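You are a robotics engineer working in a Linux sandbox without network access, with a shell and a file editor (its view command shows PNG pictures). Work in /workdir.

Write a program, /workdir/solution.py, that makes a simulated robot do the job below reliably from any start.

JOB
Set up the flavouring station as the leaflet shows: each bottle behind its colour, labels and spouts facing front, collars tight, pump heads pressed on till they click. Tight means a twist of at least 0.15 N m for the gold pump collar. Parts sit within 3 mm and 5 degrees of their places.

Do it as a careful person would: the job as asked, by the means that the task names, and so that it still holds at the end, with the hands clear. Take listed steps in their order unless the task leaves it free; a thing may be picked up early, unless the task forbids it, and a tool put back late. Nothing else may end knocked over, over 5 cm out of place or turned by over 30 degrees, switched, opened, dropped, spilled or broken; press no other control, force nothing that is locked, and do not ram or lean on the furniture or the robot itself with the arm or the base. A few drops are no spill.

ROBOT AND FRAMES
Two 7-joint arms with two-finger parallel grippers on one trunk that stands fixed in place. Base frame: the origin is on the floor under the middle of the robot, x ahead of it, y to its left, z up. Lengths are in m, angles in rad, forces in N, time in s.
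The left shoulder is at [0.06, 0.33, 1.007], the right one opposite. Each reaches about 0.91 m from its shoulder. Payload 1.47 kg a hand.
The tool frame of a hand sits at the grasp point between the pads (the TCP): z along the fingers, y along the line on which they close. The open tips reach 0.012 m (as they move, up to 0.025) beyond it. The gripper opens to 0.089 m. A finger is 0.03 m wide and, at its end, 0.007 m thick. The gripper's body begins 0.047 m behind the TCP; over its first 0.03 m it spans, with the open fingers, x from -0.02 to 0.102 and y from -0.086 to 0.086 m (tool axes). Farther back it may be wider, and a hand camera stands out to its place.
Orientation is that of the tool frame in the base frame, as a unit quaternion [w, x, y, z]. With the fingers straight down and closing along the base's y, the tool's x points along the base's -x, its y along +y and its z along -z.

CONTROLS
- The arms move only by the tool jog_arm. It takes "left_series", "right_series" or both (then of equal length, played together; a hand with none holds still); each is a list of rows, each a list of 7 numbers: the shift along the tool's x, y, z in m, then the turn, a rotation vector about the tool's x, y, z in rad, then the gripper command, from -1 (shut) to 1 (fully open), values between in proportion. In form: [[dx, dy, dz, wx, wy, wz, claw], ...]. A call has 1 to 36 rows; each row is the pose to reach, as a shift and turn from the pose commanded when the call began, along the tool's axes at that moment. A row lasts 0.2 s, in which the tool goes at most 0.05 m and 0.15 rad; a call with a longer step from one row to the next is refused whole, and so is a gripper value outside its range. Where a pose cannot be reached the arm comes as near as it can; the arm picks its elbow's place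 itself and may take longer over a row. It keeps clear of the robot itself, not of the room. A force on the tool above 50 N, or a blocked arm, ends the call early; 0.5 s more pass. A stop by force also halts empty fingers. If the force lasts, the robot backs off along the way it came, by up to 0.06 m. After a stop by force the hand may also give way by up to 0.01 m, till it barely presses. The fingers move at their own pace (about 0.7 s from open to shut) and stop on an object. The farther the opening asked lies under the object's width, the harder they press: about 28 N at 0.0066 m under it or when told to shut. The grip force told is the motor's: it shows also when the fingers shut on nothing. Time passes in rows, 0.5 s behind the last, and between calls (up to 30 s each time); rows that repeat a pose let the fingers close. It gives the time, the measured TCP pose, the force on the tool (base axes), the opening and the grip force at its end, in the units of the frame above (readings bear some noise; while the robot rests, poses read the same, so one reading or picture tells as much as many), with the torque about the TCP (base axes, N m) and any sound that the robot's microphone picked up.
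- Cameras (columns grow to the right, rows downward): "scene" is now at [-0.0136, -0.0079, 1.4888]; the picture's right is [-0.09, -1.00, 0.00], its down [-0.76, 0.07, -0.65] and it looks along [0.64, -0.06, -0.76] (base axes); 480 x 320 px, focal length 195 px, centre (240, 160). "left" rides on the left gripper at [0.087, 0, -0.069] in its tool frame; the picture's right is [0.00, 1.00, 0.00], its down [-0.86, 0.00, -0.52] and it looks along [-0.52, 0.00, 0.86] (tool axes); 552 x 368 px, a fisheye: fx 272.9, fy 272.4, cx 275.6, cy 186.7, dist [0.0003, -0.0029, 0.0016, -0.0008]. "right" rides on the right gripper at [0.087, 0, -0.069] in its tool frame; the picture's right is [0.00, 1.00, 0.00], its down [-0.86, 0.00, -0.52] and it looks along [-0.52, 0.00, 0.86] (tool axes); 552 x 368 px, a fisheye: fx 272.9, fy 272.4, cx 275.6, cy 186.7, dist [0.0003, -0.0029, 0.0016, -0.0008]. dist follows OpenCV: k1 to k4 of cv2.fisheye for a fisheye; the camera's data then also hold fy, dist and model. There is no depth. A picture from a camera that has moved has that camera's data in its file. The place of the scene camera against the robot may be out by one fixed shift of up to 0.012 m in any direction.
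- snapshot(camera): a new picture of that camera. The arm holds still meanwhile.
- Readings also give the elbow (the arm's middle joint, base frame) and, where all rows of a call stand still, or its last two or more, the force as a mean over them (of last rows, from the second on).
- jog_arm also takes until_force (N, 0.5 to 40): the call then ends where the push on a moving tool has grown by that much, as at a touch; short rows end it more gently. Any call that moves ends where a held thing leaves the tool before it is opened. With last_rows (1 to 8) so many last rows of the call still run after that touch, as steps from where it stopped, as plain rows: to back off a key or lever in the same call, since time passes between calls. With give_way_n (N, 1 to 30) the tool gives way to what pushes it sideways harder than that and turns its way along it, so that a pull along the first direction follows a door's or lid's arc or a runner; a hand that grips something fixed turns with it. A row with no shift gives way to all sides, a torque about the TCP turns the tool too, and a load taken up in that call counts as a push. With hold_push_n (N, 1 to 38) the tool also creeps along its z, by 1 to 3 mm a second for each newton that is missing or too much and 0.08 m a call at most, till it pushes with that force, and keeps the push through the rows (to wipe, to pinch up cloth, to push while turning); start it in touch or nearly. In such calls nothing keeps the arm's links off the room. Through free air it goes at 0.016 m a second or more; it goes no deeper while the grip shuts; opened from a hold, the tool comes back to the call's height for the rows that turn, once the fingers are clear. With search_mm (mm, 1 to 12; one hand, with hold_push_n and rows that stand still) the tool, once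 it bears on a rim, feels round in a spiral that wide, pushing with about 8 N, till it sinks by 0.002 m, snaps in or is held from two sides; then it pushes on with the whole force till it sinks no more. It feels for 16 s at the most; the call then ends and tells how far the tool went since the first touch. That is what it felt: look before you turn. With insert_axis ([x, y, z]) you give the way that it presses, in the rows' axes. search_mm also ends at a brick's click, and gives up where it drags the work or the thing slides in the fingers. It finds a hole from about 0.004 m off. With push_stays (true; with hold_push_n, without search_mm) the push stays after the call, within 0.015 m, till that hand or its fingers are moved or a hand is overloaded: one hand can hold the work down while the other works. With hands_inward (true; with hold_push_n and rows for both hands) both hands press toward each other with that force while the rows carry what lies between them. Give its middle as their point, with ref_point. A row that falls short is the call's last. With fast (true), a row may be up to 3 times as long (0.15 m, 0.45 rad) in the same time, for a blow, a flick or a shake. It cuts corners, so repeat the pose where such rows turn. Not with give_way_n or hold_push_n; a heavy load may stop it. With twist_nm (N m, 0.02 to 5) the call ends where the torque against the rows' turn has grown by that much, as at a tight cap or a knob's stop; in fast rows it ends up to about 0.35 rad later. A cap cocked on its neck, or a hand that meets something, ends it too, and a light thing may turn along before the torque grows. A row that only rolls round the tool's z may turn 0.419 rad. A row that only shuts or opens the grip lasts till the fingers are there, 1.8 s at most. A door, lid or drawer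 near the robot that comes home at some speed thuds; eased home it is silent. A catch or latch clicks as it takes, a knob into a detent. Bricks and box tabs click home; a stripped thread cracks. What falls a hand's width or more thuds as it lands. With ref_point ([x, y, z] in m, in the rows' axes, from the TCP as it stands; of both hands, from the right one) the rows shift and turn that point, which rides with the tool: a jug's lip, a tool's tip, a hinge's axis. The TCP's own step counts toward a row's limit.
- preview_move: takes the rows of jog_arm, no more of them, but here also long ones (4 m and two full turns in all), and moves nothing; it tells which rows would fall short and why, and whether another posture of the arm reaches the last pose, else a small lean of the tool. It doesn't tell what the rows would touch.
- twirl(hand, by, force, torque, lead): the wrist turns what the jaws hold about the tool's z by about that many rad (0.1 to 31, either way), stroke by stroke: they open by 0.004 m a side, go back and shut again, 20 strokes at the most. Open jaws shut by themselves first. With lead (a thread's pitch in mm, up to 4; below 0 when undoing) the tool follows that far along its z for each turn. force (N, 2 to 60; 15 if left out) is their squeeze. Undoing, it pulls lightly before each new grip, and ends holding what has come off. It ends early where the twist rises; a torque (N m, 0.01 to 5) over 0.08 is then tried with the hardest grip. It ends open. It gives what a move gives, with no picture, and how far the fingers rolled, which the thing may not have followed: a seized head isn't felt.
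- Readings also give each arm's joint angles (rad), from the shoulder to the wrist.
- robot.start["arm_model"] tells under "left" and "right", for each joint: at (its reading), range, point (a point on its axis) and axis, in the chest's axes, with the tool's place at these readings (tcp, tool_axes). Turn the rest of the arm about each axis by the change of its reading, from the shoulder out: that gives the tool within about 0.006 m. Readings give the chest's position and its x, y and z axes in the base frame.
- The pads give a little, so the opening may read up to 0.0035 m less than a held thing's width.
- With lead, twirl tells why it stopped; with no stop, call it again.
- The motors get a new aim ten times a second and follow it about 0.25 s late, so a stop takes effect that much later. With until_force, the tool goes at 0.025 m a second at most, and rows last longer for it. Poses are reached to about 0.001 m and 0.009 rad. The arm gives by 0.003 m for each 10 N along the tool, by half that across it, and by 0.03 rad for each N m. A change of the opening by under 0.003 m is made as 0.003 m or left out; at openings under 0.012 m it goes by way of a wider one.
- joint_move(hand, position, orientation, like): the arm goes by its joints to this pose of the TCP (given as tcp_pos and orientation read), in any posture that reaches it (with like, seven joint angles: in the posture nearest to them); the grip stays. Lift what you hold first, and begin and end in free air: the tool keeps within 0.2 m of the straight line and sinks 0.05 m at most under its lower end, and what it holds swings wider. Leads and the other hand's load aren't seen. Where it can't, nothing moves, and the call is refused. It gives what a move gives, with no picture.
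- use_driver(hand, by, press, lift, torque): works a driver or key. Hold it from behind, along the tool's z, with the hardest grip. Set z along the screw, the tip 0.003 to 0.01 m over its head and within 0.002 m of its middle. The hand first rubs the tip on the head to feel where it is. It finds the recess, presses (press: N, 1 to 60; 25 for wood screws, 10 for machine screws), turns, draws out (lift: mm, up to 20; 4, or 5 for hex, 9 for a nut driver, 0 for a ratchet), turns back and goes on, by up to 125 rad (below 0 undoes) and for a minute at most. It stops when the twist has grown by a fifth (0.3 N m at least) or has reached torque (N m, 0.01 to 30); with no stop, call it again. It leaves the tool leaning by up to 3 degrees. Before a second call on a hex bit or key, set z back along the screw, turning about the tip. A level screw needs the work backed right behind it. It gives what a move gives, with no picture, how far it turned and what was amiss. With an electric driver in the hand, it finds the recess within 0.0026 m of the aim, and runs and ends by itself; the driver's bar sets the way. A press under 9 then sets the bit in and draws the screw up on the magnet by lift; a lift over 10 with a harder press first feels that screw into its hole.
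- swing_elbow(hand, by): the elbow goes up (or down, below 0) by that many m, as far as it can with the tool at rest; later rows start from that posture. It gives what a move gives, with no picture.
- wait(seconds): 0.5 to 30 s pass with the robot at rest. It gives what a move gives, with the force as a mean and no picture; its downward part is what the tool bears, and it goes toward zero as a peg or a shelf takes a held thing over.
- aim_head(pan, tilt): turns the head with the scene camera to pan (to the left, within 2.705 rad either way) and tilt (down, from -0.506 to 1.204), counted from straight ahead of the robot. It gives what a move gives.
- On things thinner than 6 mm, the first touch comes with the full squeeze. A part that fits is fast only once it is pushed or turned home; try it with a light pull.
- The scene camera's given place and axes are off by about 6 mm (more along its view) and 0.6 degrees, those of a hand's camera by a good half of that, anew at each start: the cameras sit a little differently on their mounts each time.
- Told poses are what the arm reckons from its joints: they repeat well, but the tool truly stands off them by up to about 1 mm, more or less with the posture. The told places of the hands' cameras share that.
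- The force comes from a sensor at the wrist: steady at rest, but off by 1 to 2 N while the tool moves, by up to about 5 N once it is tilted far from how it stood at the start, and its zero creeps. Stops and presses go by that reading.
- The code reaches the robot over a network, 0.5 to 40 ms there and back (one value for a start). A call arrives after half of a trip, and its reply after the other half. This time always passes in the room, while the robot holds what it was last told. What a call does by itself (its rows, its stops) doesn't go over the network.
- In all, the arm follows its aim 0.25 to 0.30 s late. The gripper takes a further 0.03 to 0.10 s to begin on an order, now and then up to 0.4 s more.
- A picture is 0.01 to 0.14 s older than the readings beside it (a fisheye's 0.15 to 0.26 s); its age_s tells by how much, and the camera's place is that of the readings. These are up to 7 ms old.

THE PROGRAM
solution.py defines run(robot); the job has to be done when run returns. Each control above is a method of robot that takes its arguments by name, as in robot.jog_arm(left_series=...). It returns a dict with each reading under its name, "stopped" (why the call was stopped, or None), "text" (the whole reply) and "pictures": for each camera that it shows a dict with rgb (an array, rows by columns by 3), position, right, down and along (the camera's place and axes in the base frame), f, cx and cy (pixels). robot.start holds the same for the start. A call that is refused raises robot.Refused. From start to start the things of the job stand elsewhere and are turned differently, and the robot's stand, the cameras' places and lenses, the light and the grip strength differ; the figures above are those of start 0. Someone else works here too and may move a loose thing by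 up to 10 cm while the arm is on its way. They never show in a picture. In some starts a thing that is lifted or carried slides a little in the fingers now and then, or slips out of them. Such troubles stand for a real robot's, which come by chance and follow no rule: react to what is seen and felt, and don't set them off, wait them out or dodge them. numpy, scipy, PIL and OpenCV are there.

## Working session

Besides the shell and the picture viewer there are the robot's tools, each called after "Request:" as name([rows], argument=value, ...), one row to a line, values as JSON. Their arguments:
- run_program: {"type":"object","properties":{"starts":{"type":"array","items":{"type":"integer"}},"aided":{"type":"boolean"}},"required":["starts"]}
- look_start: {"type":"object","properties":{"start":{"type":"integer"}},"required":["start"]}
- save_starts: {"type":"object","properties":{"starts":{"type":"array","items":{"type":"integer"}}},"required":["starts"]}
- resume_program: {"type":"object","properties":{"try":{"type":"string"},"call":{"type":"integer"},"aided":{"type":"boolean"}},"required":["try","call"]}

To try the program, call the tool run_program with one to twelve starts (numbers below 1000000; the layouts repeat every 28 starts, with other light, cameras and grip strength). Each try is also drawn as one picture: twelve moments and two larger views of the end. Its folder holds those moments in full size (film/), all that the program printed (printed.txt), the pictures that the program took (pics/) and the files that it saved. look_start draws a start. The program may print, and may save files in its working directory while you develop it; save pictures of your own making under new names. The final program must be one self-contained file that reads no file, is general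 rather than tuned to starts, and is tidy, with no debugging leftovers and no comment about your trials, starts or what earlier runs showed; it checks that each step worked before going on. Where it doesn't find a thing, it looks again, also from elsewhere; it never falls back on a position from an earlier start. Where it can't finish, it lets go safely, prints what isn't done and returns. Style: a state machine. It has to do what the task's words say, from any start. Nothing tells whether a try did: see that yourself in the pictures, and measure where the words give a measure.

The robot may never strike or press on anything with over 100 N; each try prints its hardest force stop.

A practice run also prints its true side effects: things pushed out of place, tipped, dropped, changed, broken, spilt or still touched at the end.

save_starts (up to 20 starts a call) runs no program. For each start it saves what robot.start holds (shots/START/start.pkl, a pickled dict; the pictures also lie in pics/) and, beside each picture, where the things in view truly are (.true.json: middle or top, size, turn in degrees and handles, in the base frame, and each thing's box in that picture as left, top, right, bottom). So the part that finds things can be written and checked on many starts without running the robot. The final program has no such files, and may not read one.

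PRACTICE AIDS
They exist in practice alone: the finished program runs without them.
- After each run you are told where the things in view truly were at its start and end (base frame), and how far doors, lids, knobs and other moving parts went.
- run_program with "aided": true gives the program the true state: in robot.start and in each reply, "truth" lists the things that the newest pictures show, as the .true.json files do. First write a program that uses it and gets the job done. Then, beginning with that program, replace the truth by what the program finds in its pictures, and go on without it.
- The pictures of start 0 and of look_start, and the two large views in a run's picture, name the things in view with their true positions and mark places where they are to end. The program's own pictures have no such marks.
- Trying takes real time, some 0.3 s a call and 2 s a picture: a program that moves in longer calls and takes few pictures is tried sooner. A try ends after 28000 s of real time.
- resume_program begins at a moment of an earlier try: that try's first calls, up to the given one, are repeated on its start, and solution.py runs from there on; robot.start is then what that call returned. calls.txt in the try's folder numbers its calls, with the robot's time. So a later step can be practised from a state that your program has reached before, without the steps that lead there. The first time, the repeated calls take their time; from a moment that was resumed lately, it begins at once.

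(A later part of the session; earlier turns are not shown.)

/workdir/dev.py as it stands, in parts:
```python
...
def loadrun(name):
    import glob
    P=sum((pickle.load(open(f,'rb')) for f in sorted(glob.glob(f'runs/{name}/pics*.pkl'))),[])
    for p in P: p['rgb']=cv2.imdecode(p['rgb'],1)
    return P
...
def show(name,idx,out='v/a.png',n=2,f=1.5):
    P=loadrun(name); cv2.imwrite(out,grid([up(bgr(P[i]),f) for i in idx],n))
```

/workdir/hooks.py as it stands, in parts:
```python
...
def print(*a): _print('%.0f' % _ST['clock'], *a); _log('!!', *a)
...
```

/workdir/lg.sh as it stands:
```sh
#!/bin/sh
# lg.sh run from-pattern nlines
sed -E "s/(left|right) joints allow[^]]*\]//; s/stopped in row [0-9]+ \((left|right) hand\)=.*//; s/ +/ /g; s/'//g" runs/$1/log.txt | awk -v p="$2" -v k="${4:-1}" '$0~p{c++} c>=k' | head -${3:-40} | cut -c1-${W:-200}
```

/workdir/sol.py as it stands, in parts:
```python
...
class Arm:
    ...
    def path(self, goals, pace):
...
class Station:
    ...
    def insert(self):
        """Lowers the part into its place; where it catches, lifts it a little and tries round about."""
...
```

```bash
cd /workdir && cat > /tmp/s1.py <<'E'
import sys; sys.path.insert(0,'/workdir')
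from dev import *
for n in ('017_start32','017_start69'):
    P=loadrun(n); print(n,len(P))
    for i,p in enumerate(P):
        if i>=len(P)-26: print(i,p['tag'],p['cam'],(p['tcp']*1e3).round(),[ (t['name'][:12],t['centre'],t['tilt']) for t in p['truth'] if 'head' in t['name']])
E
python3 /tmp/s1.py; cat runs/017_start32/printed.txt; cat runs/017_start69/printed.txt; ls runs/017_start32 runs/017_start32/film
```

```text
017_start32 219
193 survey right [ 488. -410.  987.] [('black pump h', [0.656, 0.153, 0.925], 0)]
194 survey right [ 448. -300.  986.] [('black pump h', [0.656, 0.153, 0.925], 0)]
195 survey left [474. 354. 993.] [('black pump h', [0.656, 0.153, 0.925], 0)]
196 survey left [435. 244. 992.] [('black pump h', [0.656, 0.153, 0.925], 0)]
197 survey left [554. 353. 991.] [('black pump h', [0.656, 0.153, 0.925], 0)]
198 survey left [514. 242. 991.] [('black pump h', [0.656, 0.153, 0.925], 0)]
199 survey right [ 552. -253.  985.] [('black pump h', [0.656, 0.153, 0.925], 0)]
200 locate right [ 444. -398.  841.] [('black pump h', [0.656, 0.153, 0.925], 0)]
201 check_stand right [567.  15. 956.] [('black pump h', [0.656, 0.153, 0.925], 0)]
202 survey right [ 488. -409.  986.] [('black pump h', [0.656, 0.153, 0.925], 0)]
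203 survey right [ 447. -300.  987.] [('black pump h', [0.656, 0.153, 0.925], 0)]
204 survey left [474. 354. 993.] [('black pump h', [0.656, 0.153, 0.925], 0)]
205 survey left [434. 244. 992.] [('black pump h', [0.656, 0.153, 0.925], 0)]
206 survey left [553. 352. 991.] [('black pump h', [0.656, 0.153, 0.925], 0)]
207 survey left [514. 243. 991.] [('black pump h', [0.656, 0.153, 0.925], 0)]
208 survey right [ 552. -252.  984.] [('black pump h', [0.656, 0.153, 0.925], 0)]
209 locate right [ 444. -398.  842.] [('black pump h', [0.656, 0.153, 0.925], 0)]
210 check_stand right [566.  15. 956.] [('black pump h', [0.656, 0.153, 0.925], 0)]
211 survey right [ 487. -410.  986.] [('black pump h', [0.656, 0.153, 0.925], 0)]
212 survey right [ 448. -300.  987.] [('black pump h', [0.656, 0.153, 0.925], 0)]
213 survey left [474. 354. 993.] [('black pump h', [0.656, 0.153, 0.925], 0)]
214 survey left [434. 244. 992.] [('black pump h', [0.656, 0.153, 0.925], 0)]
215 survey left [553. 352. 992.] [('black pump h', [0.656, 0.153, 0.925], 0)]
216 survey left [513. 242. 991.] [('black pump h', [0.656, 0.153, 0.925], 0)]
217 survey right [ 552. -253.  984.] [('black pump h', [0.656, 0.153, 0.925], 0)]
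218 locate right [ 444. -399.  842.] [('black pump h', [0.656, 0.153, 0.925], 0)]
017_start69 195
169 check_stand right [646.  18. 951.] [('black pump h', [0.749, 0.155, 0.925], 0)]
170 survey left [487. 178. 985.] [('black pump h', [0.749, 0.155, 0.925], 0)]
171 survey left [446.  68. 985.] [('black pump h', [0.749, 0.155, 0.925], 0)]
172 survey left [545. 352. 985.] [('black pump h', [0.749, 0.155, 0.925], 0)]
173 survey left [506. 243. 985.] [('black pump h', [0.749, 0.155, 0.925], 0)]
174 survey left [623. 351. 981.] [('black pump h', [0.749, 0.155, 0.925], 0)]
175 survey left [583. 242. 980.] [('black pump h', [0.749, 0.155, 0.925], 0)]
176 survey right [ 624. -249.  981.] [('black pump h', [0.749, 0.155, 0.925], 0)]
177 survey right [ 584. -140.  981.] [('black pump h', [0.749, 0.155, 0.925], 0)]
178 survey left [514.  70. 983.] [('black pump h', [0.749, 0.155, 0.925], 0)]
179 survey left [474. -40. 983.] [('black pump h', [0.749, 0.155, 0.925], 0)]
180 locate right [422. 176. 827.] [('black pump h', [0.749, 0.155, 0.925], 0)]
181 check_stand right [646.  17. 952.] [('black pump h', [0.749, 0.155, 0.925], 0)]
182 survey left [486. 174. 985.] [('black pump h', [0.749, 0.155, 0.925], 0)]
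183 survey left [446.  65. 985.] [('black pump h', [0.749, 0.155, 0.925], 0)]
184 survey left [546. 353. 984.] [('black pump h', [0.749, 0.155, 0.925], 0)]
185 survey left [505. 243. 985.] [('black pump h', [0.749, 0.155, 0.925], 0)]
186 survey left [624. 352. 980.] [('black pump h', [0.749, 0.155, 0.925], 0)]
187 survey left [584. 242. 980.] [('black pump h', [0.749, 0.155, 0.925], 0)]
188 survey right [ 624. -249.  982.] [('black pump h', [0.749, 0.155, 0.925], 0)]
189 survey right [ 584. -139.  982.] [('black pump h', [0.749, 0.155, 0.925], 0)]
190 locate left [667. -66. 827.] [('black pump h', [0.749, 0.155, 0.925], 0)]
191 close_in left [718. -67. 816.] [('black pump h', [0.749, 0.155, 0.925], 0)]
192 check_stand left [650.  79. 954.] [('black pump h', [0.749, 0.155, 0.925], 0)]
193 survey right [659. -94. 975.] [('black pump h', [0.749, 0.155, 0.925], 0)]
194 survey right [620.  16. 974.] [('black pump h', [0.749, 0.155, 0.925], 0)]
76 close_in: the drip pan has been moved
99 locate: the drip pan is not where it was
127 close_in: the drip pan has been moved
148 locate: the drip pan is not where it was
270 tuck: the drip pan does not go into its place
312 locate: the drip pan is not where it was
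526 tuck: the grate does not go into its place
1780 bring: the left hand was stopped: stopped (left hand): the held thing left the tool; the commanded pose is now the measured one
1919 locate: the head is not where it was
1976 locate: the head is not where it was
2038 locate: the head is not where it was
2097 locate: the head is not where it was
2158 locate: the head is not where it was
2214 locate: the head is not where it was
2268 locate: the head is not where it was
2329 locate: the head is not where it was
2387 locate: the head is not where it was
2387 not done: head on the blue bottle
done 17 of 18 clock 2391.5
1651 bring: the left hand was stopped: stopped (left hand): the held thing left the tool; the commanded pose is now the measured one
1737 locate: the head is not where it was
1824 locate: the head is not where it was
1914 locate: the head is not where it was
2000 locate: the head is not where it was
2084 locate: the head is not where it was
2177 locate: the head is not where it was
2261 grasp: the fingers met something on the way to the head
2288 locate: no hand gets at both the head and its place
2288 not done: head on the blue bottle
done 17 of 18 clock 2297.5
runs/017_start32:
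calls.txt
film
film.png
log.txt
pics
pics0.pkl
pics1.pkl
pics2.pkl
pics3.pkl
printed.txt
solution.py

runs/017_start32/film:
00_0s.png
01_48s.png
02_127s.png
03_200s.png
04_384s.png
05_593s.png
06_811s.png
07_1000s.png
08_1369s.png
09_1686s.png
10_2188s.png
11_2391s.png
```

```bash
cd /workdir && cat > /tmp/s1.py <<'E'
import sys; sys.path.insert(0,'/workdir')
from dev import *
show('017_start32',[127,128,129,130,131,132],'v/a.png',2,1.5)
show('017_start69',[108,109,110,111,112,113],'v/b.png',2,1.5)
E
python3 /tmp/s1.py
```

```text
(no output)
```

View /workdir/v/a.png

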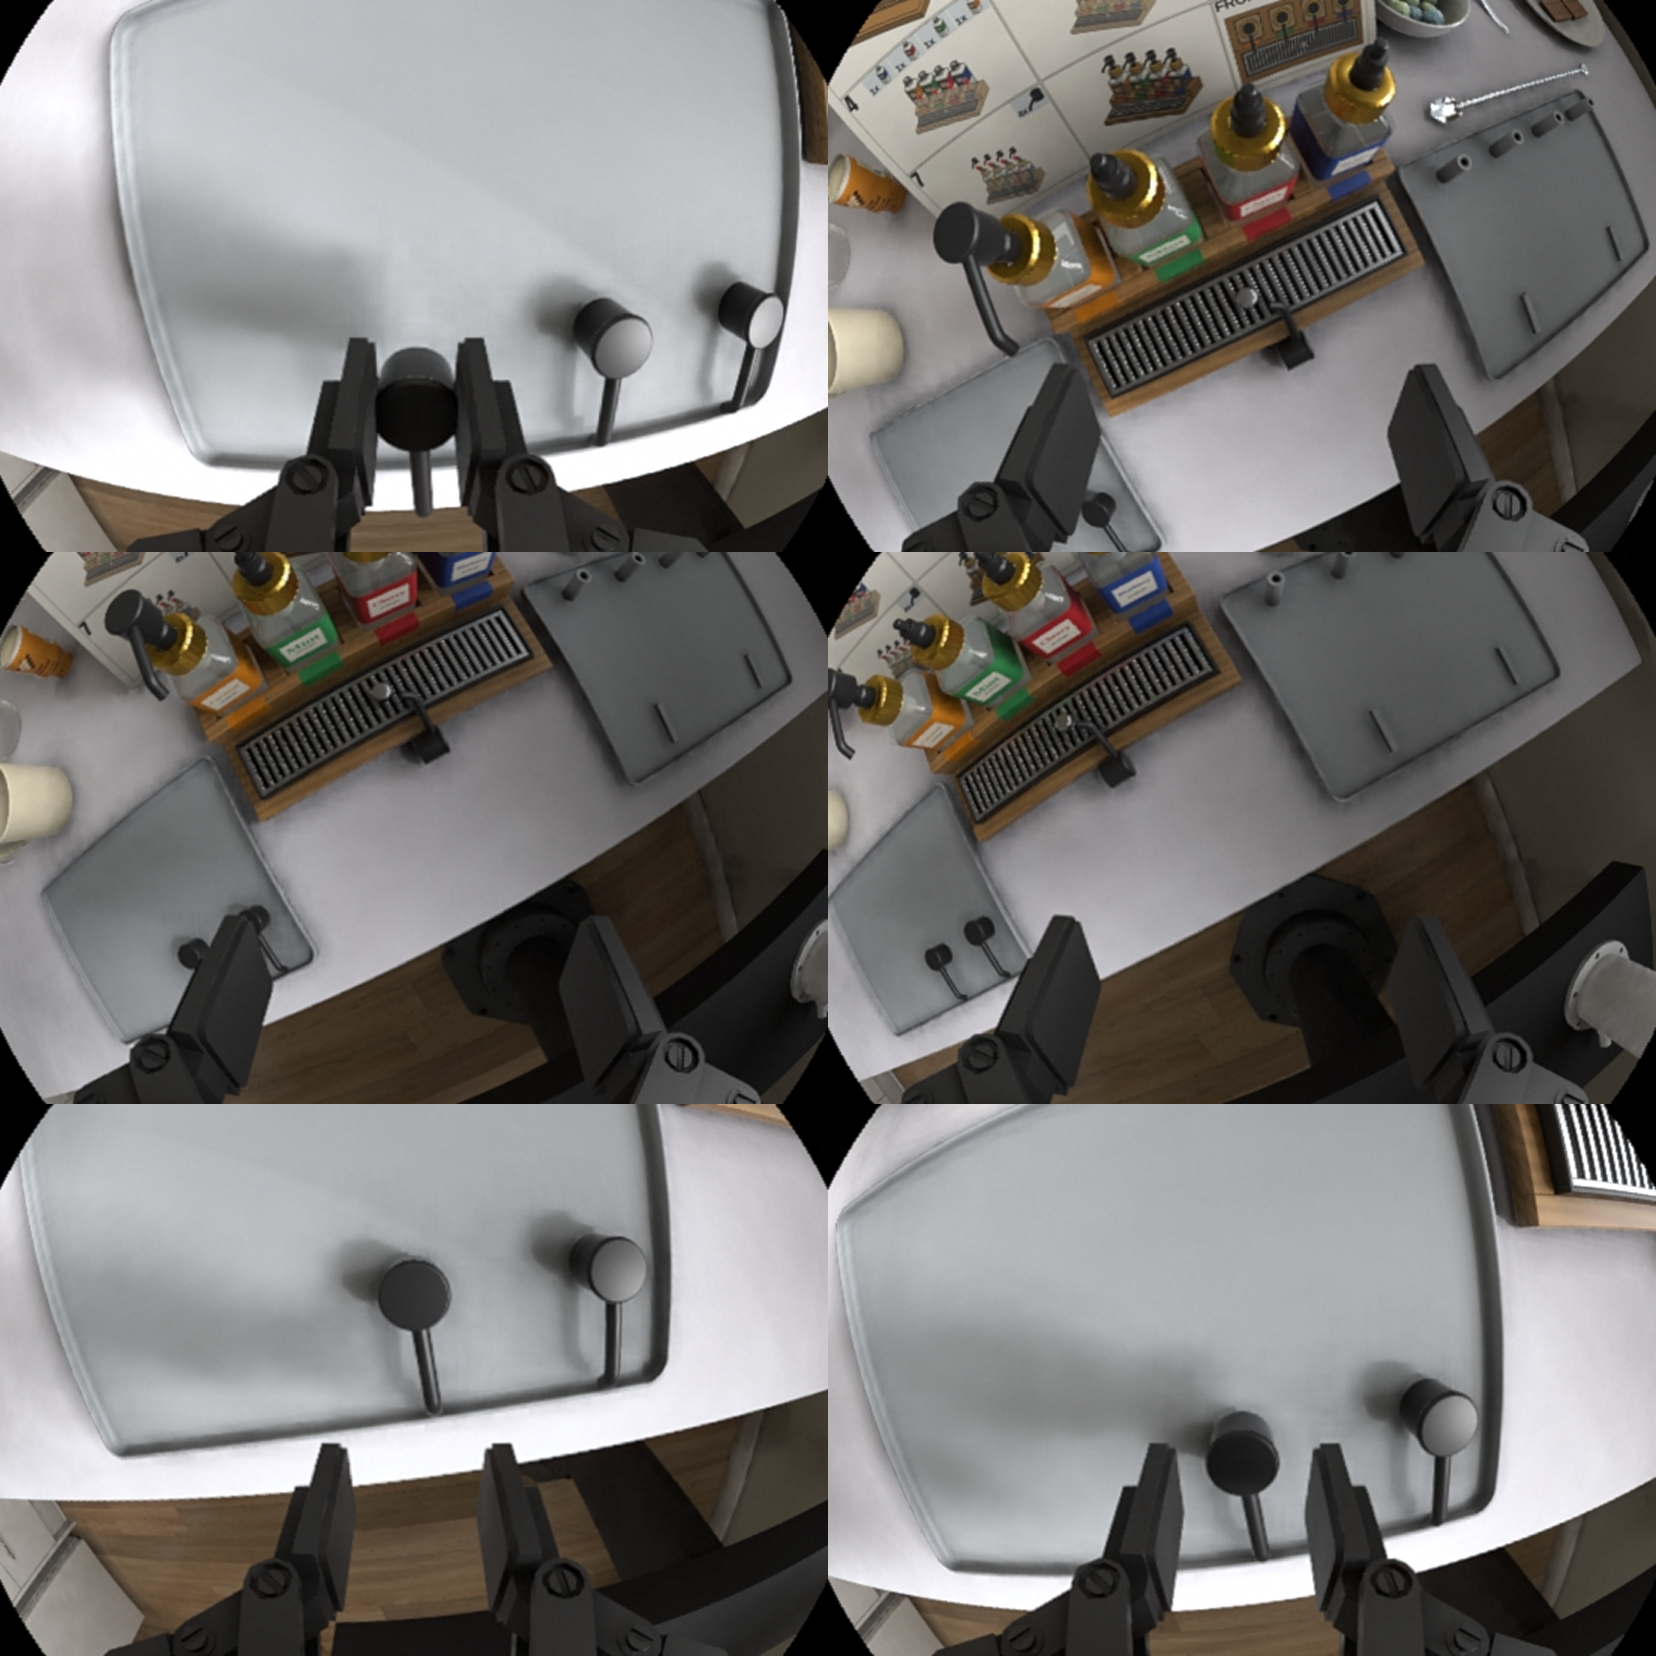

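View /workdir/v/b.png

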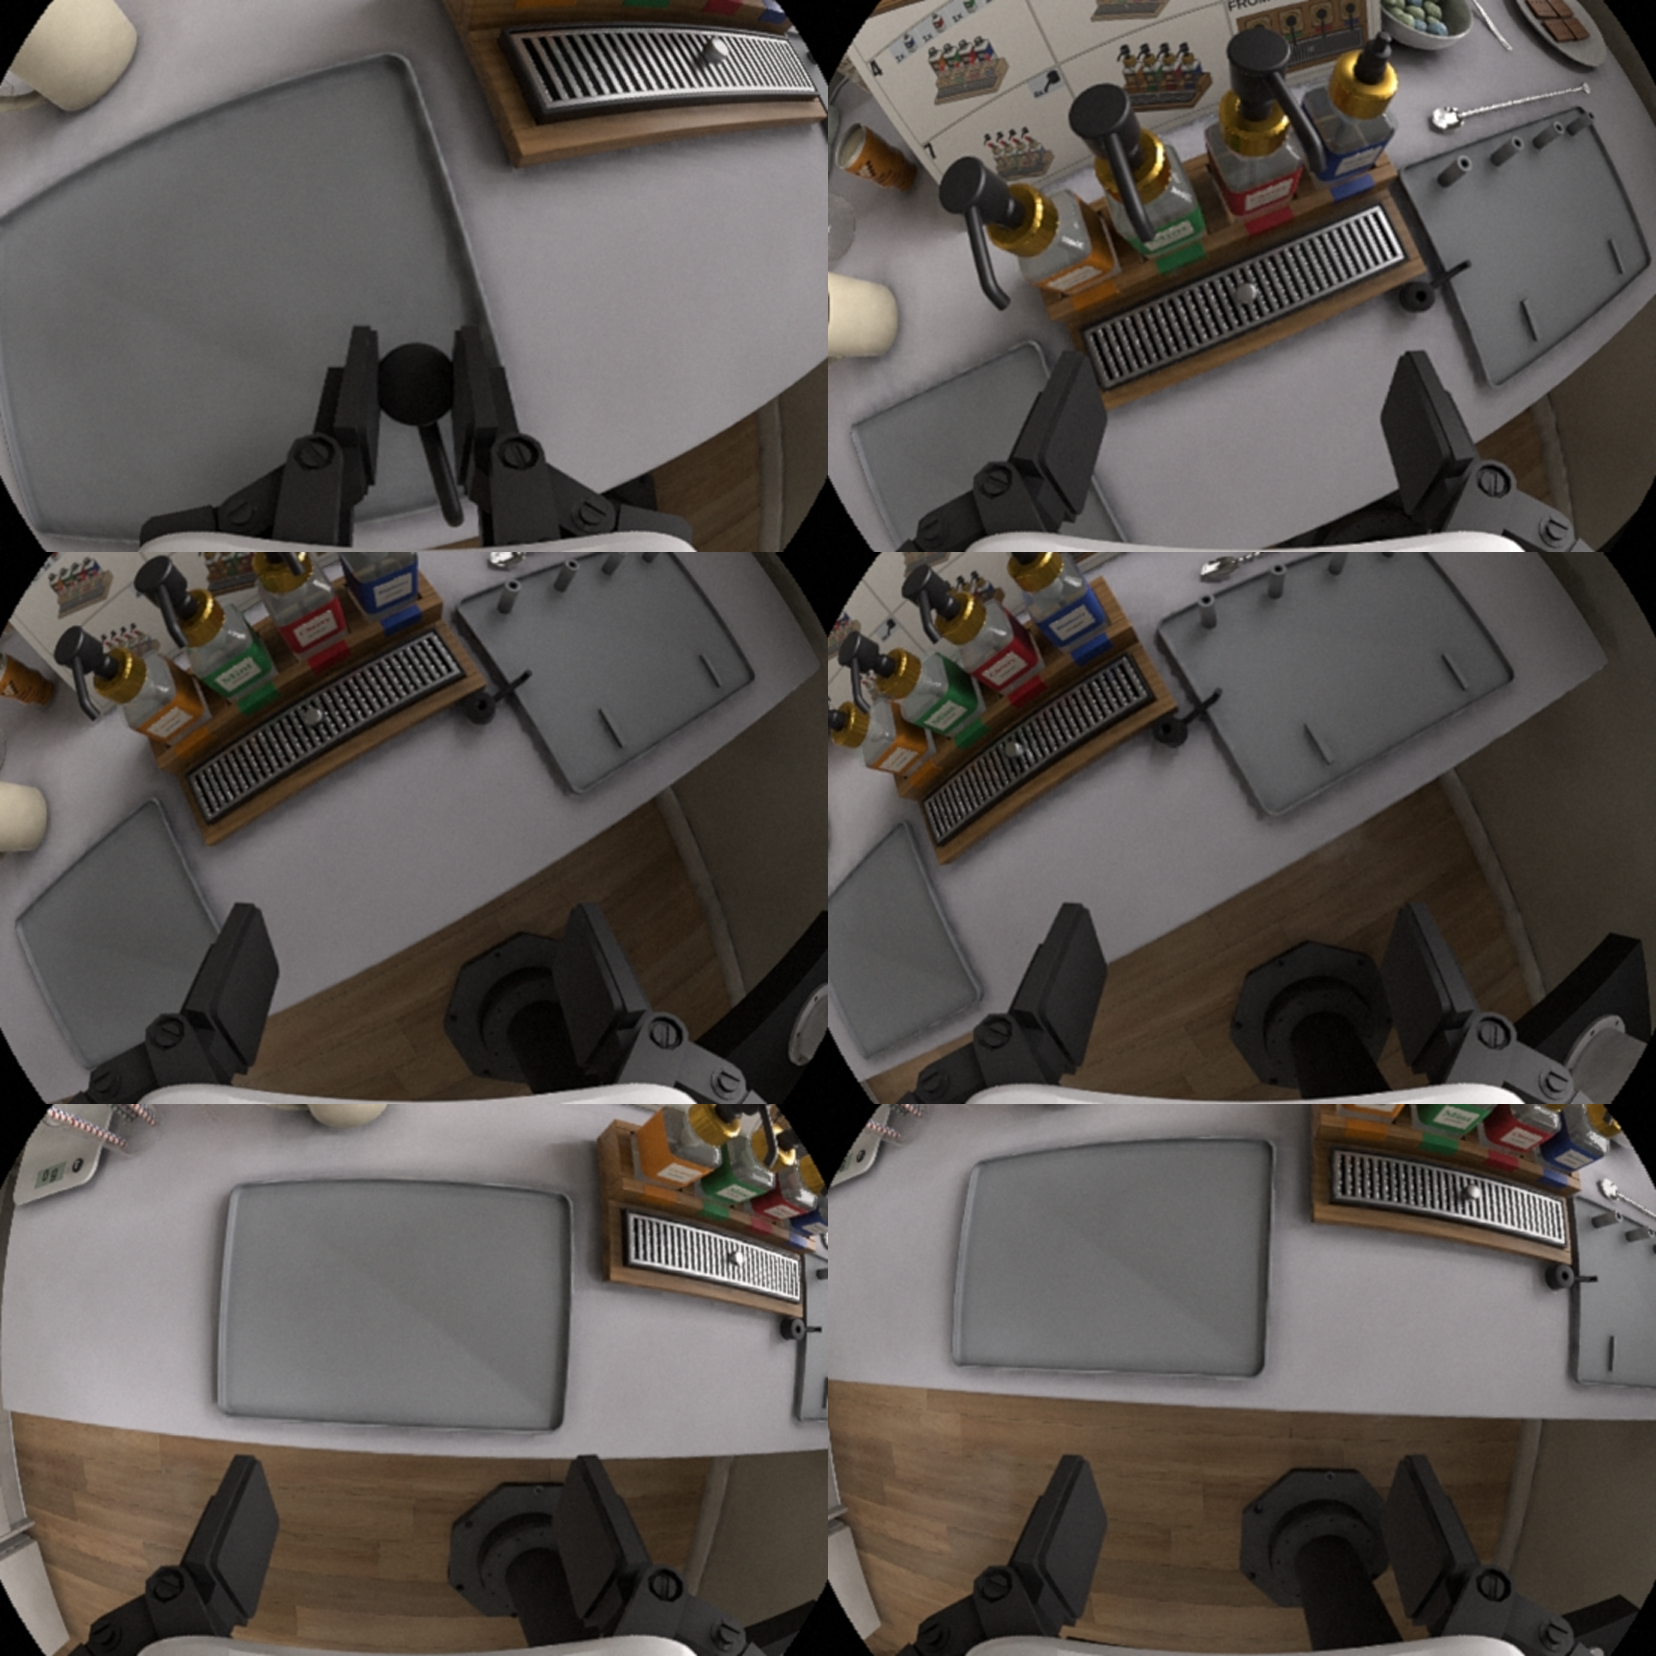

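```bash
cd /workdir && for s in 32 69; do n=$(grep -n 'held thing left' runs/017_start$s/log.txt | head -1 | cut -d: -f1); sed -n "$((n-14)),$((n+4))p" runs/017_start$s/log.txt | sed -E "s/(left|right) joints allow[^]]*\]//; s/ +/ /g" | cut -c1-230; echo; done; cat runs/017_start57/printed.txt; cat an5.py; ls runs | tr '\n' ' '
```

```text
 #1110 1769.8 join l n=0 [496.8 398. 816.6] F [ 1.1 -0.2 -0.8] T 0.02 0.14 0.01 op 37.8 J [-0.1 0.1 -0.1 2.6 0.2 0.3 -0.5] 
 #1111 pic 126
 share 0.87
 seen [-178. 243.5 -159.6] dyaw -0.1 tilt 0.0/0
GRASP ('head', 'green')
 #1112 1771.0 jog_ l n=3 [498.1 396.6 812.9] F [0.4 0. 0. ] T 0.04 0.08 0.00 op 37.8 J [-0.1 0.1 -0.1 2.6 0.3 0.3 -0.5] 
 #1113 1773.0 jog_ l n=7 {'until_force': 6} [498.4 396.6 786.1] F [ 0.4 -0.3 -0.1] T 0.06 0.07 0.01 op 37.8 J [-0.2 0.2 0.1 2.6 0.3 0.2 -0.5] 
 #1114 1774.1 jog_ l n=2 [498.4 396.5 786.1] F [ 0.3 -0.2 0. ] T 0.05 0.05 0.02 op 24.2 J [-0.2 0.2 0. 2.6 0.3 0.2 -0.5] 
 #1115 1775.9 jog_ l n=6 [497.8 396.5 811.5] F [ 0.4 -0.1 -0.4] T 0.03 0.06 0.00 op 24.2 J [-0.2 0.1 0. 2.6 0.2 0.3 -0.4] 
 #1116 pic 127
 lifted [-178.6 243.5 -134.2] dyaw 0.1 tilt 0.3/0
BRING ('head', 'green')
 #1117 1776.9 join l n=0 [497.6 397.2 875.5] F [ 0.7 0.1 -0.1] T 0.01 0.12 -0.01 op 24.2 J [-0.2 -0.1 0. 2.5 0.1 0.5 -0.4] 
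 #1118 1778.2 join l n=0 [497.4 243.1 928. ] F [ 0.4 -0.2 -0.2] T 0.05 0.07 0.01 op 24.2 J [ 0.2 -0.2 0. 2.5 -0. 0.6 0.1] 
 #1119 1779.8 join l n=0 [498.3 88.5 979.9] F [0.4 0. 0. ] T 0.03 0.08 0.00 op 0.0 J [ 0.5 -0.1 0.1 2.1 -0.2 0.8 0.6] stopped (left hand): the held thing left the tool; the commanded pose is now the measured one thud stopped (left
!! bring: the left hand was stopped: stopped (left hand): the held thing left the tool; the commanded pose is now the measured one
RECOVER ('head', 'green')
 #1120 1780.9 jog_ l n=3 [498.3 88.8 979.8] F [ 0.5 -0.1 0.1] T 0.04 0.09 0.00 op 0.0 J [ 0.5 -0.1 0.1 2.1 -0.2 0.8 0.6] 
 #1121 1782.3 jog_ l n=2 [498.3 88.8 979.8] F [ 0.4 -0.1 0. ] T 0.03 0.08 0.00 op 37.8 J [ 0.5 -0.1 0.1 2.1 -0.2 0.8 0.6] 

 share 0.96
 seen [-186.7 106.4 -159.1] dyaw -0.9 tilt 0.0/0
GRASP ('head', 'blue')
 #1077 1639.7 jog_ l n=3 [576.4 264.1 813.6] F [-0.1 0.1 1.5] T 0.01 0.12 -0.02 op 38.5 J [-0.2 0.3 0.2 2.6 -0.2 -0.4 0. ] 
 #1078 1641.6 jog_ l n=7 {'until_force': 6} [576.6 264. 787.6] F [-0.3 0. 1. ] T 0.02 0.05 0.01 op 38.5 J [-0.1 0.4 0.2 2.5 -0.2 -0.5 -0. ] 
 #1079 1642.8 jog_ l n=2 [576.3 263.9 787.5] F [-0.1 0.1 1.6] T 0.01 0.12 -0.01 op 24.1 J [-0.1 0.4 0.2 2.5 -0.2 -0.5 -0. ] 
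 #1080 1644.5 jog_ l n=6 [575.9 263.7 812.8] F [0.1 0.2 1.2] T 0.01 0.13 -0.02 op 24.1 J [-0.2 0.3 0.2 2.6 -0.2 -0.4 -0. ] 
 #1081 pic 108
 lifted [-187. 106.5 -133.7] dyaw -0.9 tilt 0.2/0
BRING ('head', 'blue')
 #1082 1645.5 join l n=0 [575.5 263.7 838. ] F [-0.1 0.3 1. ] T -0.02 0.07 -0.02 op 24.1 J [-0.2 0.3 0.3 2.6 -0.3 -0.4 0.1] 
 #1083 1647.1 join l n=0 [576.1 187.3 873.9] F [-0.1 0.3 1.1] T -0.01 0.08 -0.02 op 24.1 J [ 0.5 0.2 -0.3 2.5 -0.3 -0.2 0.3] 
 #1084 1648.4 join l n=0 [576.5 148.9 892.3] F [-0.3 0.2 1.5] T 0.01 0.11 -0.03 op 24.1 J [ 0.8 0.2 -0.6 2.4 -0.6 -0.2 0.7] 
 #1085 1649.5 join l n=0 [576.4 111.3 910.4] F [ 0. -0.2 1.7] T 0.03 0.13 0.01 op 24.1 J [ 0.6 0.1 -0.3 2.3 -1. -0. 1. ] 
 #1086 1650.9 join l n=0 [576.1 35.8 944.7] F [-0.1 0.5 1.4] T -0.03 0.10 -0.04 op 0.0 J [ 0.7 0.1 -0.3 2.2 -0.8 0.2 1. ] stopped (left hand): the held thing left the tool; the commanded pose is now the measured one stopped (left 
!! bring: the left hand was stopped: stopped (left hand): the held thing left the tool; the commanded pose is now the measured one
RECOVER ('head', 'blue')
 #1087 1652.1 jog_ l n=3 [576. 35.7 944.5] F [-0.2 0.4 1.4] T -0.02 0.10 -0.03 op 0.0 J [ 0.7 0.1 -0.3 2.2 -0.8 0.2 1. ] 
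 #1088 1653.4 jog_ l n=2 [576.1 35.7 944.5] F [-0.1 0.5 1.4] T -0.02 0.10 -0.05 op 38.1 J [ 0.7 0.1 -0.3 2.2 -0.8 0.2 1. ] 

75 close_in: the drip pan has been moved
102 close_in: the drip pan has been moved
221 tuck: the drip pan does not go into its place
272 grasp: the right hand was stopped: stopped in row 6 (right hand): the held thing left the tool; the commanded pose is now the measured one
534 insert: the orange bottle catches 41 mm above its place
636 insert: the orange bottle catches 39 mm above its place
679 locate: the orange bottle is not where it was
706 locate: the orange bottle is not where it was
738 locate: the orange bottle is not where it was
769 locate: the orange bottle is not where it was
811 locate: the orange bottle is not where it was
838 locate: the orange bottle is not where it was
882 locate: the orange bottle is not where it was
882 not done: orange bottle
882 not done: green bottle
882 not done: red bottle
882 not done: blue bottle
882 not done: pump on the orange bottle
882 not done: pump on the green bottle
882 not done: pump on the red bottle
882 not done: pump on the blue bottle
882 not done: collar on the orange bottle
882 not done: collar on the green bottle
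882 not done: collar on the red bottle
882 not done: collar on the blue bottle
882 not done: head on the orange bottle
882 not done: head on the green bottle
882 not done: head on the red bottle
882 not done: head on the blue bottle
done 2 of 18 clock 887.1
import re,sys,glob,numpy as np
np.set_printoptions(precision=1,suppress=True,linewidth=200)
def vec(l): return np.array(re.search(r'\[([^\]]*)\]',l).group(1).split(),float)
for f in sum((sorted(glob.glob('runs/%s*/log.txt'%a)) for a in sys.argv[1:]),[]):
    out=[]; clock=0; t0=0
    for l in open(f):
        m=re.match(r"([A-Z_]+) \('([a-z ]+)', '?(\w+)",l)
        if m: st=m.group(1); kind=m.group(2).split()[-1]+'/'+m.group(3)[0]; continue
        m=re.match(r"\s+#\d+ ([\d.]+) j",l)
        if m: clock=float(m.group(1))
        w=l.split()[0] if l.split() else ''
        if w=='lifted': t0=clock
        if w in('lifted','carried') and '[' in l:
            v=vec(l); m=re.search(r'dyaw (\S+) tilt (\S+)/(\S+)',l); dt=float(m.group(2))-float(m.group(3))
            if kind.startswith('head') and np.abs(v).max()>30: continue
            if np.abs(v).max()>3 or abs(dt)>2.5: out.append('%.0f(+%.0f) %s %s %s dt%.0f'%(clock,clock-t0,kind,w[0],v,dt))
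        if 'left the tool' in l and '#' in l: out.append('%.0f(+%.0f) %s LOST %s'%(clock,clock-t0,kind,vec(l[l.index('n='):].split('}')[-1])))
    if out: print(f[5:16],' | '.join(out))
002_start1 004_start0 005_start0 006_start0 007_start0 008_start0 009_start0 010_start0 010_start10 010_start14 010_start3 010_start5 010_start7 011_start0 011_start12 011_start7 012_start0 013_start0 013_start12 013_start3 013_start7 014_start0 015_start0 015_start12 015_start29 015_start3 015_start43 015_start47 015_start53 015_start7 016_start12 016_start3 016_start32 016_start33 016_start38 016_start41 016_start44 016_start47 016_start48 016_start53 016_start54 016_start7 017_start12 017_start32 017_start43 017_start56 017_start57 017_start59 017_start61 017_start63 017_start66 017_start69 017_start72 017_start82 
```

```bash
cd /workdir && for r in 013 014 015 016 017; do python3 an5.py $r 2>/dev/null | cut -c1-200; done
```

```text
015_start12 509(+116) bottle/r LOST [705.3 374.6 915.6]
015_start29 259(+0) grate/N l [-2.7 -0.7  2.1] dt3
015_start7/ 119(+0) pan/N l [-0.8  5.9  1.3] dt0
016_start12 203(+2) grate/N LOST [ 560.9 -142.6  832.2] | 1066(+5) grate/N c [ 4.4 -2.1 -0.3] dt-22 | 1073(+12) grate/N c [ 4.7 -2.3 -0.7] dt-22
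016_start32 125(+0) pan/N l [ 0.9 -6.9 -0.1] dt1 | 130(+5) pan/N c [ 0.7 -6.5  1. ] dt-1 | 294(+0) pan/N l [-0.2  1.3 -3.3] dt-1 | 298(+4) pan/N c [ 0.   1.7 -3.1] dt-1 | 377(+0) pan/N l [-0.   2.4 -3
016_start33 763(+0) grate/N l [ 3.4 -2.1  0.9] dt0 | 768(+5) grate/N c [ 3.5 -1.7  0.6] dt0
016_start44 201(+0) grate/N l [-6.1 -0.7 -1.1] dt-1 | 210(+9) grate/N c [-5.5 -0.6  3.5] dt-1
016_start47 201(+0) pan/N l [0.6 1.7 3.1] dt-1
016_start48 197(+3) pan/N c [-0.  -2.5 -3.4] dt0 | 282(+0) pan/N l [-1.1 -0.6 -3.6] dt1 | 285(+3) pan/N c [-1.2  0.1 -3.4] dt0 | 373(+0) pan/N l [-0.6  3.9 -3.7] dt1 | 376(+3) pan/N c [ 0.1  3.5 -3.8]
016_start7/ 286(+0) pan/N l [-0.7 -4.4 -5.6] dt0 | 288(+3) pan/N c [ 0.1 -4.2 -5.1] dt0 | 379(+0) pan/N l [ 0.6 -0.6 -5.5] dt-1 | 382(+3) pan/N c [ 1.2 -1.1 -5.5] dt-1
017_start32 1780(+4) head/g LOST [498.3  88.5 979.9]
017_start43 1235(+5) collar/b c [ 0.8 -0.7 -4.3] dt-1
017_start57 134(+0) pan/N l [ 0.   1.6 -4.6] dt0 | 140(+6) pan/N c [-0.1  1.2 -4.6] dt0 | 272(+138) pan/N LOST [ 503.9 -263.5  811.8] | 495(+10) bottle/o c [0.7 0.8 3.7] dt-2 | 588(+0) bottle/o l [-4.
017_start59 365(+8) bottle/r c [-1.1 -0.8  3.2] dt-2
017_start61 173(+0) grate/N l [-3.7 -1.4  3.1] dt-8 | 178(+5) grate/N c [-4.1 -1.8  2.9] dt-9
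017_start69 1651(+6) head/b LOST [576.1  35.8 944.7]
017_start72 474(+0) bottle/g l [-3.2 -0.3  0.7] dt0 | 592(+0) bottle/b l [-1.8 -0.4 15.4] dt0 | 600(+8) bottle/b c [-1.5  0.6 15.3] dt0
017_start82 163(+8) grate/N c [ 0.3 -0.5  1.3] dt-3
```

```bash
cd /workdir && W=170 ./lg.sh 017_start57 "LOCATE ..orange" 150 1 | sed -E 's/ J \[[^]]*\]//'
```

```text
(no output)
```

```bash
cd /workdir && W=150 ./lg.sh 017_start57 "LOCATE .orange" 260 1 | sed -E 's/ J \[[^]]*\]?//' | awk 'NR<62 || (NR>95 && NR<150)'
```

```text
LOCATE (orange bottle, orange)
 #337 463.9 join r n=0 [488.4 27.3 938.8] F [0.5 0.2 0.5] T -0.04 0.10 0.06 op 88.4 
 #338 465.1 join r n=0 [471.1 -74.8 974.3] F [ 0.3 -0.4 0.4] T 0.03 0.09 0.10 op 88.4 
 #339 467.0 join r n=0 [ 454. -176.4 1009.6] F [ 0.6 -0.2 0.5] T 0.01 0.13 0.08 op 88.4 
 #340 468.0 join r n=0 [ 437.6 -277.8 1044.5] F [ 0.8 -0.9 0.5] T 0.10 0.14 0.14 op 88.4 
 #341 469.0 join r n=0 [ 419.6 -380.3 1080.5] F [ 1.1 -0.1 0.6] T 0.01 0.19 0.06 op 88.4 
 #342 470.1 join l n=0 [ 446.6 438.4 1008.1] F [-0.1 -0.5 0.9] T 0.09 0.03 0.04 op 88.8 
 #343 471.2 join l n=0 [473. 496.4 936.3] F [ 0. -0.8 0.6] T 0.12 0.05 0.05 op 88.8 
 #344 472.1 join l n=0 [473.4 496.3 926. ] F [ 0.2 -0.8 0.5] T 0.12 0.06 0.05 op 88.8 
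 #345 473.4 jog_ l n=2 [473.4 496.3 926. ] F [ 0.1 -1.1 0.7] T 0.15 0.06 0.08 op 56.8 
 #346 pic 39
 share 0.98
 part orange bottle [ 0.3 -0.3 -0.6] dyaw -0.8 tilt 0.1/0 left tilt 20 yaw 0
CLOSE_IN (orange bottle, orange)
 #347 475.3 join l n=0 [532.9 497.1 921.2] F [-0.4 -0.9 0.4] T 0.12 -0.03 0.05 op 56.8 
 #348 476.4 join l n=0 [591.2 498.6 916.6] F [ 0.1 -0.5 0.7] T 0.07 0.04 0.02 op 56.8 
 #349 pic 40
 share 0.96
 seen [ 0.8 -0.8 -0.6] dyaw 0.2 tilt 0.1/0
GRASP (orange bottle, orange)
 #350 478.4 jog_ l n=3 [592.1 498.1 912.2] F [ 0. -0.7 0.6] T 0.10 0.02 0.03 op 56.8 
 #351 482.0 jog_ l n=15 {until_force: 6} [592.2 498.4 855.6] F [ 0.1 -0.6 0.8] T 0.09 0.06 0.02 op 56.8 
 #352 483.1 jog_ l n=2 [592.2 498.5 855.7] F [ 0.1 -0.7 0.7] T 0.07 0.03 0.03 op 48.0 
 #353 484.9 jog_ l n=6 [592. 498. 880.8] F [ 0.1 -0.5 -0.9] T 0.08 0.05 0.02 op 48.0 
 #354 pic 41
 lifted [ 0.6 0.1 -0.5] dyaw 0.1 tilt 0.1/0
BRING (orange bottle, orange)
 #355 486.0 join l n=0 [592.3 498.1 983.5] F [ 0.2 -0.7 -0.9] T 0.10 0.08 0.02 op 48.0 
 #356 487.8 join l n=0 [533.1 497.2 982.9] F [ 0.2 -0.4 -1.2] T 0.07 0.06 0.01 op 48.0 
 #357 489.3 join l n=0 [533.4 324.8 983.3] F [-0.1 -0.6 -1.4] T 0.08 0.01 0.02 op 48.0 
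 #358 491.4 join l n=0 [531.7 154.1 983.5] F [ 0. -0.3 -1.4] T 0.04 0.02 0.00 op 48.0 
 #359 493.3 join l n=0 [616.9 153.6 983.3] F [-0.1 -0.4 -1.1] T 0.06 0.03 0.01 op 48.0 
 #360 495.1 join l n=0 [617.2 153.8 922. ] F [-0.2 -0.6 -1.3] T 0.09 0.00 0.03 op 48.0 
 #361 pic 42
 share 0.77
 carried [0.7 0.8 3.7] dyaw -0.1 tilt 0.1/2
 stand [ 0.6 -0.4 -0.5] dyaw 0.0 tilt 0.0/0
 target [0. 0. 0.] 
INSERT (orange bottle, orange)
 #362 497.3 jog_ l n=8 [676.4 153.3 921.9] F [ 0.1 -0.6 -1. ] T 0.08 0.07 0.02 op 48.0 
 #363 499.6 jog_ l n=13 {until_force: 3.5} [676.9 153.9 904.9] F [ 0.1 -0.5 0. ] T 0.07 0.00 0.01 op 48.0 stopped i
 #364 501.2 jog_ l n=5 [679.2 152.9 911.1] F [-0.1 -0.4 -1.2] T 0.05 0.01 0.02 op 48.0 
 #365 502.1 jog_ l n=2 [679.3 153.9 910.3] F [ 0. -0.4 -1.4] T 0.06 0.03 0.02 op 48.0 
 #366 503.1 jog_ l n=2 [678.2 153.8 910.8] F [ 0.2 -0.4 -1.2] T 0.06 0.08 0.02 op 48.0 
 #367 504.6 jog_ l n=9 {until_force: 3.5} [678.4 153.9 904.9] F [-0.1 -0.6 0.6] T 0.09 0.02 0.02 op 48.0 stopped in
 #368 506.1 jog_ l n=5 [675. 153.4 910.8] F [ 0.1 -0.4 -1.1] T 0.06 0.06 0.01 op 48.0 
 #369 507.7 jog_ l n=9 {until_force: 3.5} [675.1 153.1 904.5] F [-0.2 -0.2 0.5] T 0.03 -0.04 0.01 op 48.0 stopped i
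 #370 509.2 jog_ l n=5 [677. 155.2 910.5] F [-0.3 -0.3 -1.1] T 0.04 0.00 0.00 op 48.0 
 #371 510.7 jog_ l n=9 {until_force: 3.5} [677.1 154.6 905. ] F [-0.1 -1.9 0.8] T -0.06 0.03 0.04 op 48.0 stopped i
 #372 512.3 jog_ l n=5 [676.7 153.4 910.6] F [ 0.1 -0.2 -1.1] T 0.04 0.07 0.01 op 48.0 
 #373 513.2 jog_ l n=2 [676.9 152.3 911.2] F [-0.1 -0.2 -1.2] T 0.03 0.03 0.00 op 48.0 
 #374 514.8 jog_ l n=9 {until_force: 3.5} [676.6 152.9 904.6] F [-0.1 0.3 0.8] T 0.05 0.07 0.00 op 48.0 stopped in 
 #375 517.1 jog_ l n=5 [679.8 155.6 909.8] F [ 0.1 -0.2 -1.1] T 0.05 0.05 0.00 op 48.0 
 #376 518.1 jog_ l n=2 [679.8 155.5 910.3] F [ 0.2 -0.4 -1. ] T 0.06 0.07 0.01 op 48.0 
 #377 519.0 jog_ l n=2 [679.8 156.6 909.8] F [ 0.4 -0.3 -1. ] T 0.05 0.10 0.01 op 48.0 
 #378 520.4 jog_ l n=9 {until_force: 3.5} [679.2 155. 905.2] F [ 0.1 -2.6 -2. ] T -0.24 0.07 0.05 op 48.0 stopped i
 #379 522.0 jog_ l n=5 [673.7 152.2 912.2] F [ 0.1 -0.4 -1. ] T 0.06 0.06 0.01 op 48.0 
 #380 522.9 jog_ l n=2 [674.1 150.9 911.8] F [ 0.3 0. -1.2] T -0.01 0.08 -0.01 op 48.0 
 #381 524.3 jog_ l n=9 {until_force: 3.5} [674.1 152.1 905.6] F [ 0.1 1.4 -1.5] T 0.22 0.08 -0.02 op 48.0 stopped i
 #382 525.9 jog_ l n=5 [679.8 149.9 912.3] F [ 0.1 -0.2 -1.1] T 0.03 0.06 0.01 op 48.0 
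 #383 526.9 jog_ l n=2 [679.8 149.9 912.3] F [ 0.1 -0.3 -1. ] T 0.03 0.06 0.01 op 48.0 
 #413 569.8 jog_ l n=2 [521.6 374. 983.3] F [ 0.2 -0.3 0.8] T 0.02 0.09 0.03 op 88.4 
 #414 pic 45
 known [(orange, [592.0, 500.0])]
CHOOSE (orange bottle, orange)
LOCATE (orange bottle, orange)
 #415 574.1 join l n=0 [472.5 488.6 937.6] F [ 0.2 -0.5 0.6] T 0.06 0.06 0.03 op 88.4 
 #416 574.9 join l n=0 [471.9 488.9 927.2] F [ 0.5 -0.5 0.8] T 0.06 0.11 0.03 op 88.4 
 #417 576.3 jog_ l n=2 [471.9 488.9 927.1] F [ 0.4 -0.6 0.7] T 0.09 0.09 0.04 op 57.6 
 #418 pic 46
 share 0.56
 part orange bottle [-4. -2.9 -3.5] dyaw 0.2 tilt 0.0/11 left tilt 20 yaw 0
CLOSE_IN (orange bottle, orange)
 #419 578.2 join l n=0 [528.1 493.1 921. ] F [ 0. -0.5 0.8] T 0.07 0.05 0.03 op 57.6 
 #420 579.2 join l n=0 [585.1 495.9 916.1] F [ 0.2 -0.2 0.5] T 0.03 0.03 0.01 op 57.6 
 #421 pic 47
 share 0.56
 seen [-4. -2.9 -3.5] dyaw 0.2 tilt 0.0/11
GRASP (orange bottle, orange)
 #422 581.3 jog_ l n=3 [585.2 496.3 911.9] F [ 0.2 -0.6 0.9] T 0.09 0.06 0.03 op 57.6 
 #423 584.6 jog_ l n=14 {until_force: 6} [585.1 496.1 855.8] F [ 0.2 -0.2 0.5] T 0.04 0.04 0.02 op 57.6 
 #424 586.4 jog_ l n=2 [585.1 496.3 856. ] F [ 0.5 -0.3 0.8] T 0.09 0.08 0.02 op 48.0 
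 #425 588.1 jog_ l n=6 [584.8 496.5 881.2] F [ 0.5 -0.2 -1.1] T 0.04 0.10 0.00 op 48.0 
 #426 pic 48
 lifted [-4.3 -0.5 -3.3] dyaw 0.3 tilt 0.0/11
BRING (orange bottle, orange)
 #427 589.2 join l n=0 [584.8 496.2 964.6] F [ 0.2 -0.3 -1. ] T 0.05 0.07 0.01 op 48.0 
 #428 590.2 join l n=0 [524.8 496.5 964.2] F [ 0.4 -0.5 -1.2] T 0.08 0.10 0.02 op 48.0 
 #429 591.7 join l n=0 [524.6 324.8 963.7] F [ 0.2 -0.2 -0.9] T 0.04 0.07 0.01 op 48.0 
 #430 593.8 join l n=0 [524.6 153.6 964. ] F [ 0.7 -0.2 -1. ] T 0.04 0.15 0.01 op 48.0 
 #431 595.8 join l n=0 [615.7 153.6 964. ] F [ 0.2 -0.3 -1.1] T 0.05 0.07 0.01 op 48.0 
 #432 596.6 join l n=0 [615.9 153.5 922.2] F [ 0.2 0. -1.3] T 0.02 0.07 -0.01 op 48.0 
 #433 pic 49
 share 0.74
 carried [-4.2 -0.5 1.7] dyaw 0.1 tilt 0.0/11
 stand [-0.6 0.5 -0.5] dyaw 0.0 tilt 0.0/0
 target [0. 0. 0.] 
INSERT (orange bottle, orange)
 #434 598.9 jog_ l n=8 [674.8 154.5 921.8] F [ 0.1 -0.5 -0.9] T 0.08 0.07 0.02 op 48.0 
 #435 601.6 jog_ l n=12 {until_force: 3.5} [674.8 154.4 897.6] F [ 0.3 -0.4 0.7] T 0.08 0.10 0.02 op 48.0 stopped i
 #436 603.1 jog_ l n=5 [676.7 155. 903.7] F [ 0.3 -0.4 -1. ] T 0.05 0.09 0.01 op 48.0 
 #437 604.1 jog_ l n=2 [677.7 154.9 903.1] F [ 0.4 -0.7 -1. ] T 0.10 0.10 0.02 op 48.0 
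 #438 605.5 jog_ l n=6 {until_force: 3.5} [677.6 154.8 898. ] F [ 0.5 -0.5 0.6] T 0.11 0.08 0.02 op 48.0 stopped in
 #439 607.1 jog_ l n=5 [673.6 154.3 903.5] F [ 0.6 -0.6 -1.1] T 0.08 0.12 0.03 op 48.0 
 #440 608.0 jog_ l n=2 [673.6 154.2 903.7] F [ 0.6 -0.4 -1.1] T 0.06 0.13 0.01 op 48.0 
 #441 609.6 jog_ l n=6 {until_force: 3.5} [673.4 154.1 897.2] F [ 0.3 -0.1 0.5] T 0.03 0.00 -0.02 op 48.0 stopped i
 #442 611.1 jog_ l n=5 [675.6 156.1 902.8] F [ 0.3 -0.6 -0.8] T 0.06 0.06 0.01 op 48.0 
 #443 612.2 jog_ l n=6 {until_force: 3.5} [675.9 156. 902.4] F [-0.1 -1.4 -0.3] T -0.06 0.08 0.02 op 48.0 stopped i
 #444 613.8 jog_ l n=5 [675.1 153.2 907.7] F [ 0.5 -0.4 -0.8] T 0.06 0.13 0.01 op 48.0 
 #445 614.8 jog_ l n=2 [675. 153.2 908.2] F [ 0.4 -0.4 -1.1] T 0.05 0.09 0.01 op 48.0 
 #446 615.7 jog_ l n=2 [675.1 153.2 907.5] F [ 0.4 -0.2 -1. ] T 0.03 0.10 0.00 op 48.0 
 #447 617.6 jog_ l n=8 {until_force: 3.5} [675.6 153.2 897.5] F [0.1 0. 0.4] T 0.06 0.03 0.01 op 48.0 stopped in ro
 #448 619.9 jog_ l n=5 [679.6 156.8 903.6] F [ 0.5 -0.3 -1. ] T 0.05 0.11 0.01 op 48.0 
 #449 620.9 jog_ l n=2 [678.2 157.7 903.8] F [ 0.5 -0.3 -1. ] T 0.05 0.11 0.01 op 48.0 
 #450 621.9 jog_ l n=2 [678.4 157.6 903.5] F [ 0.4 -0.6 -0.3] T 0.07 0.09 0.01 op 48.0 
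```

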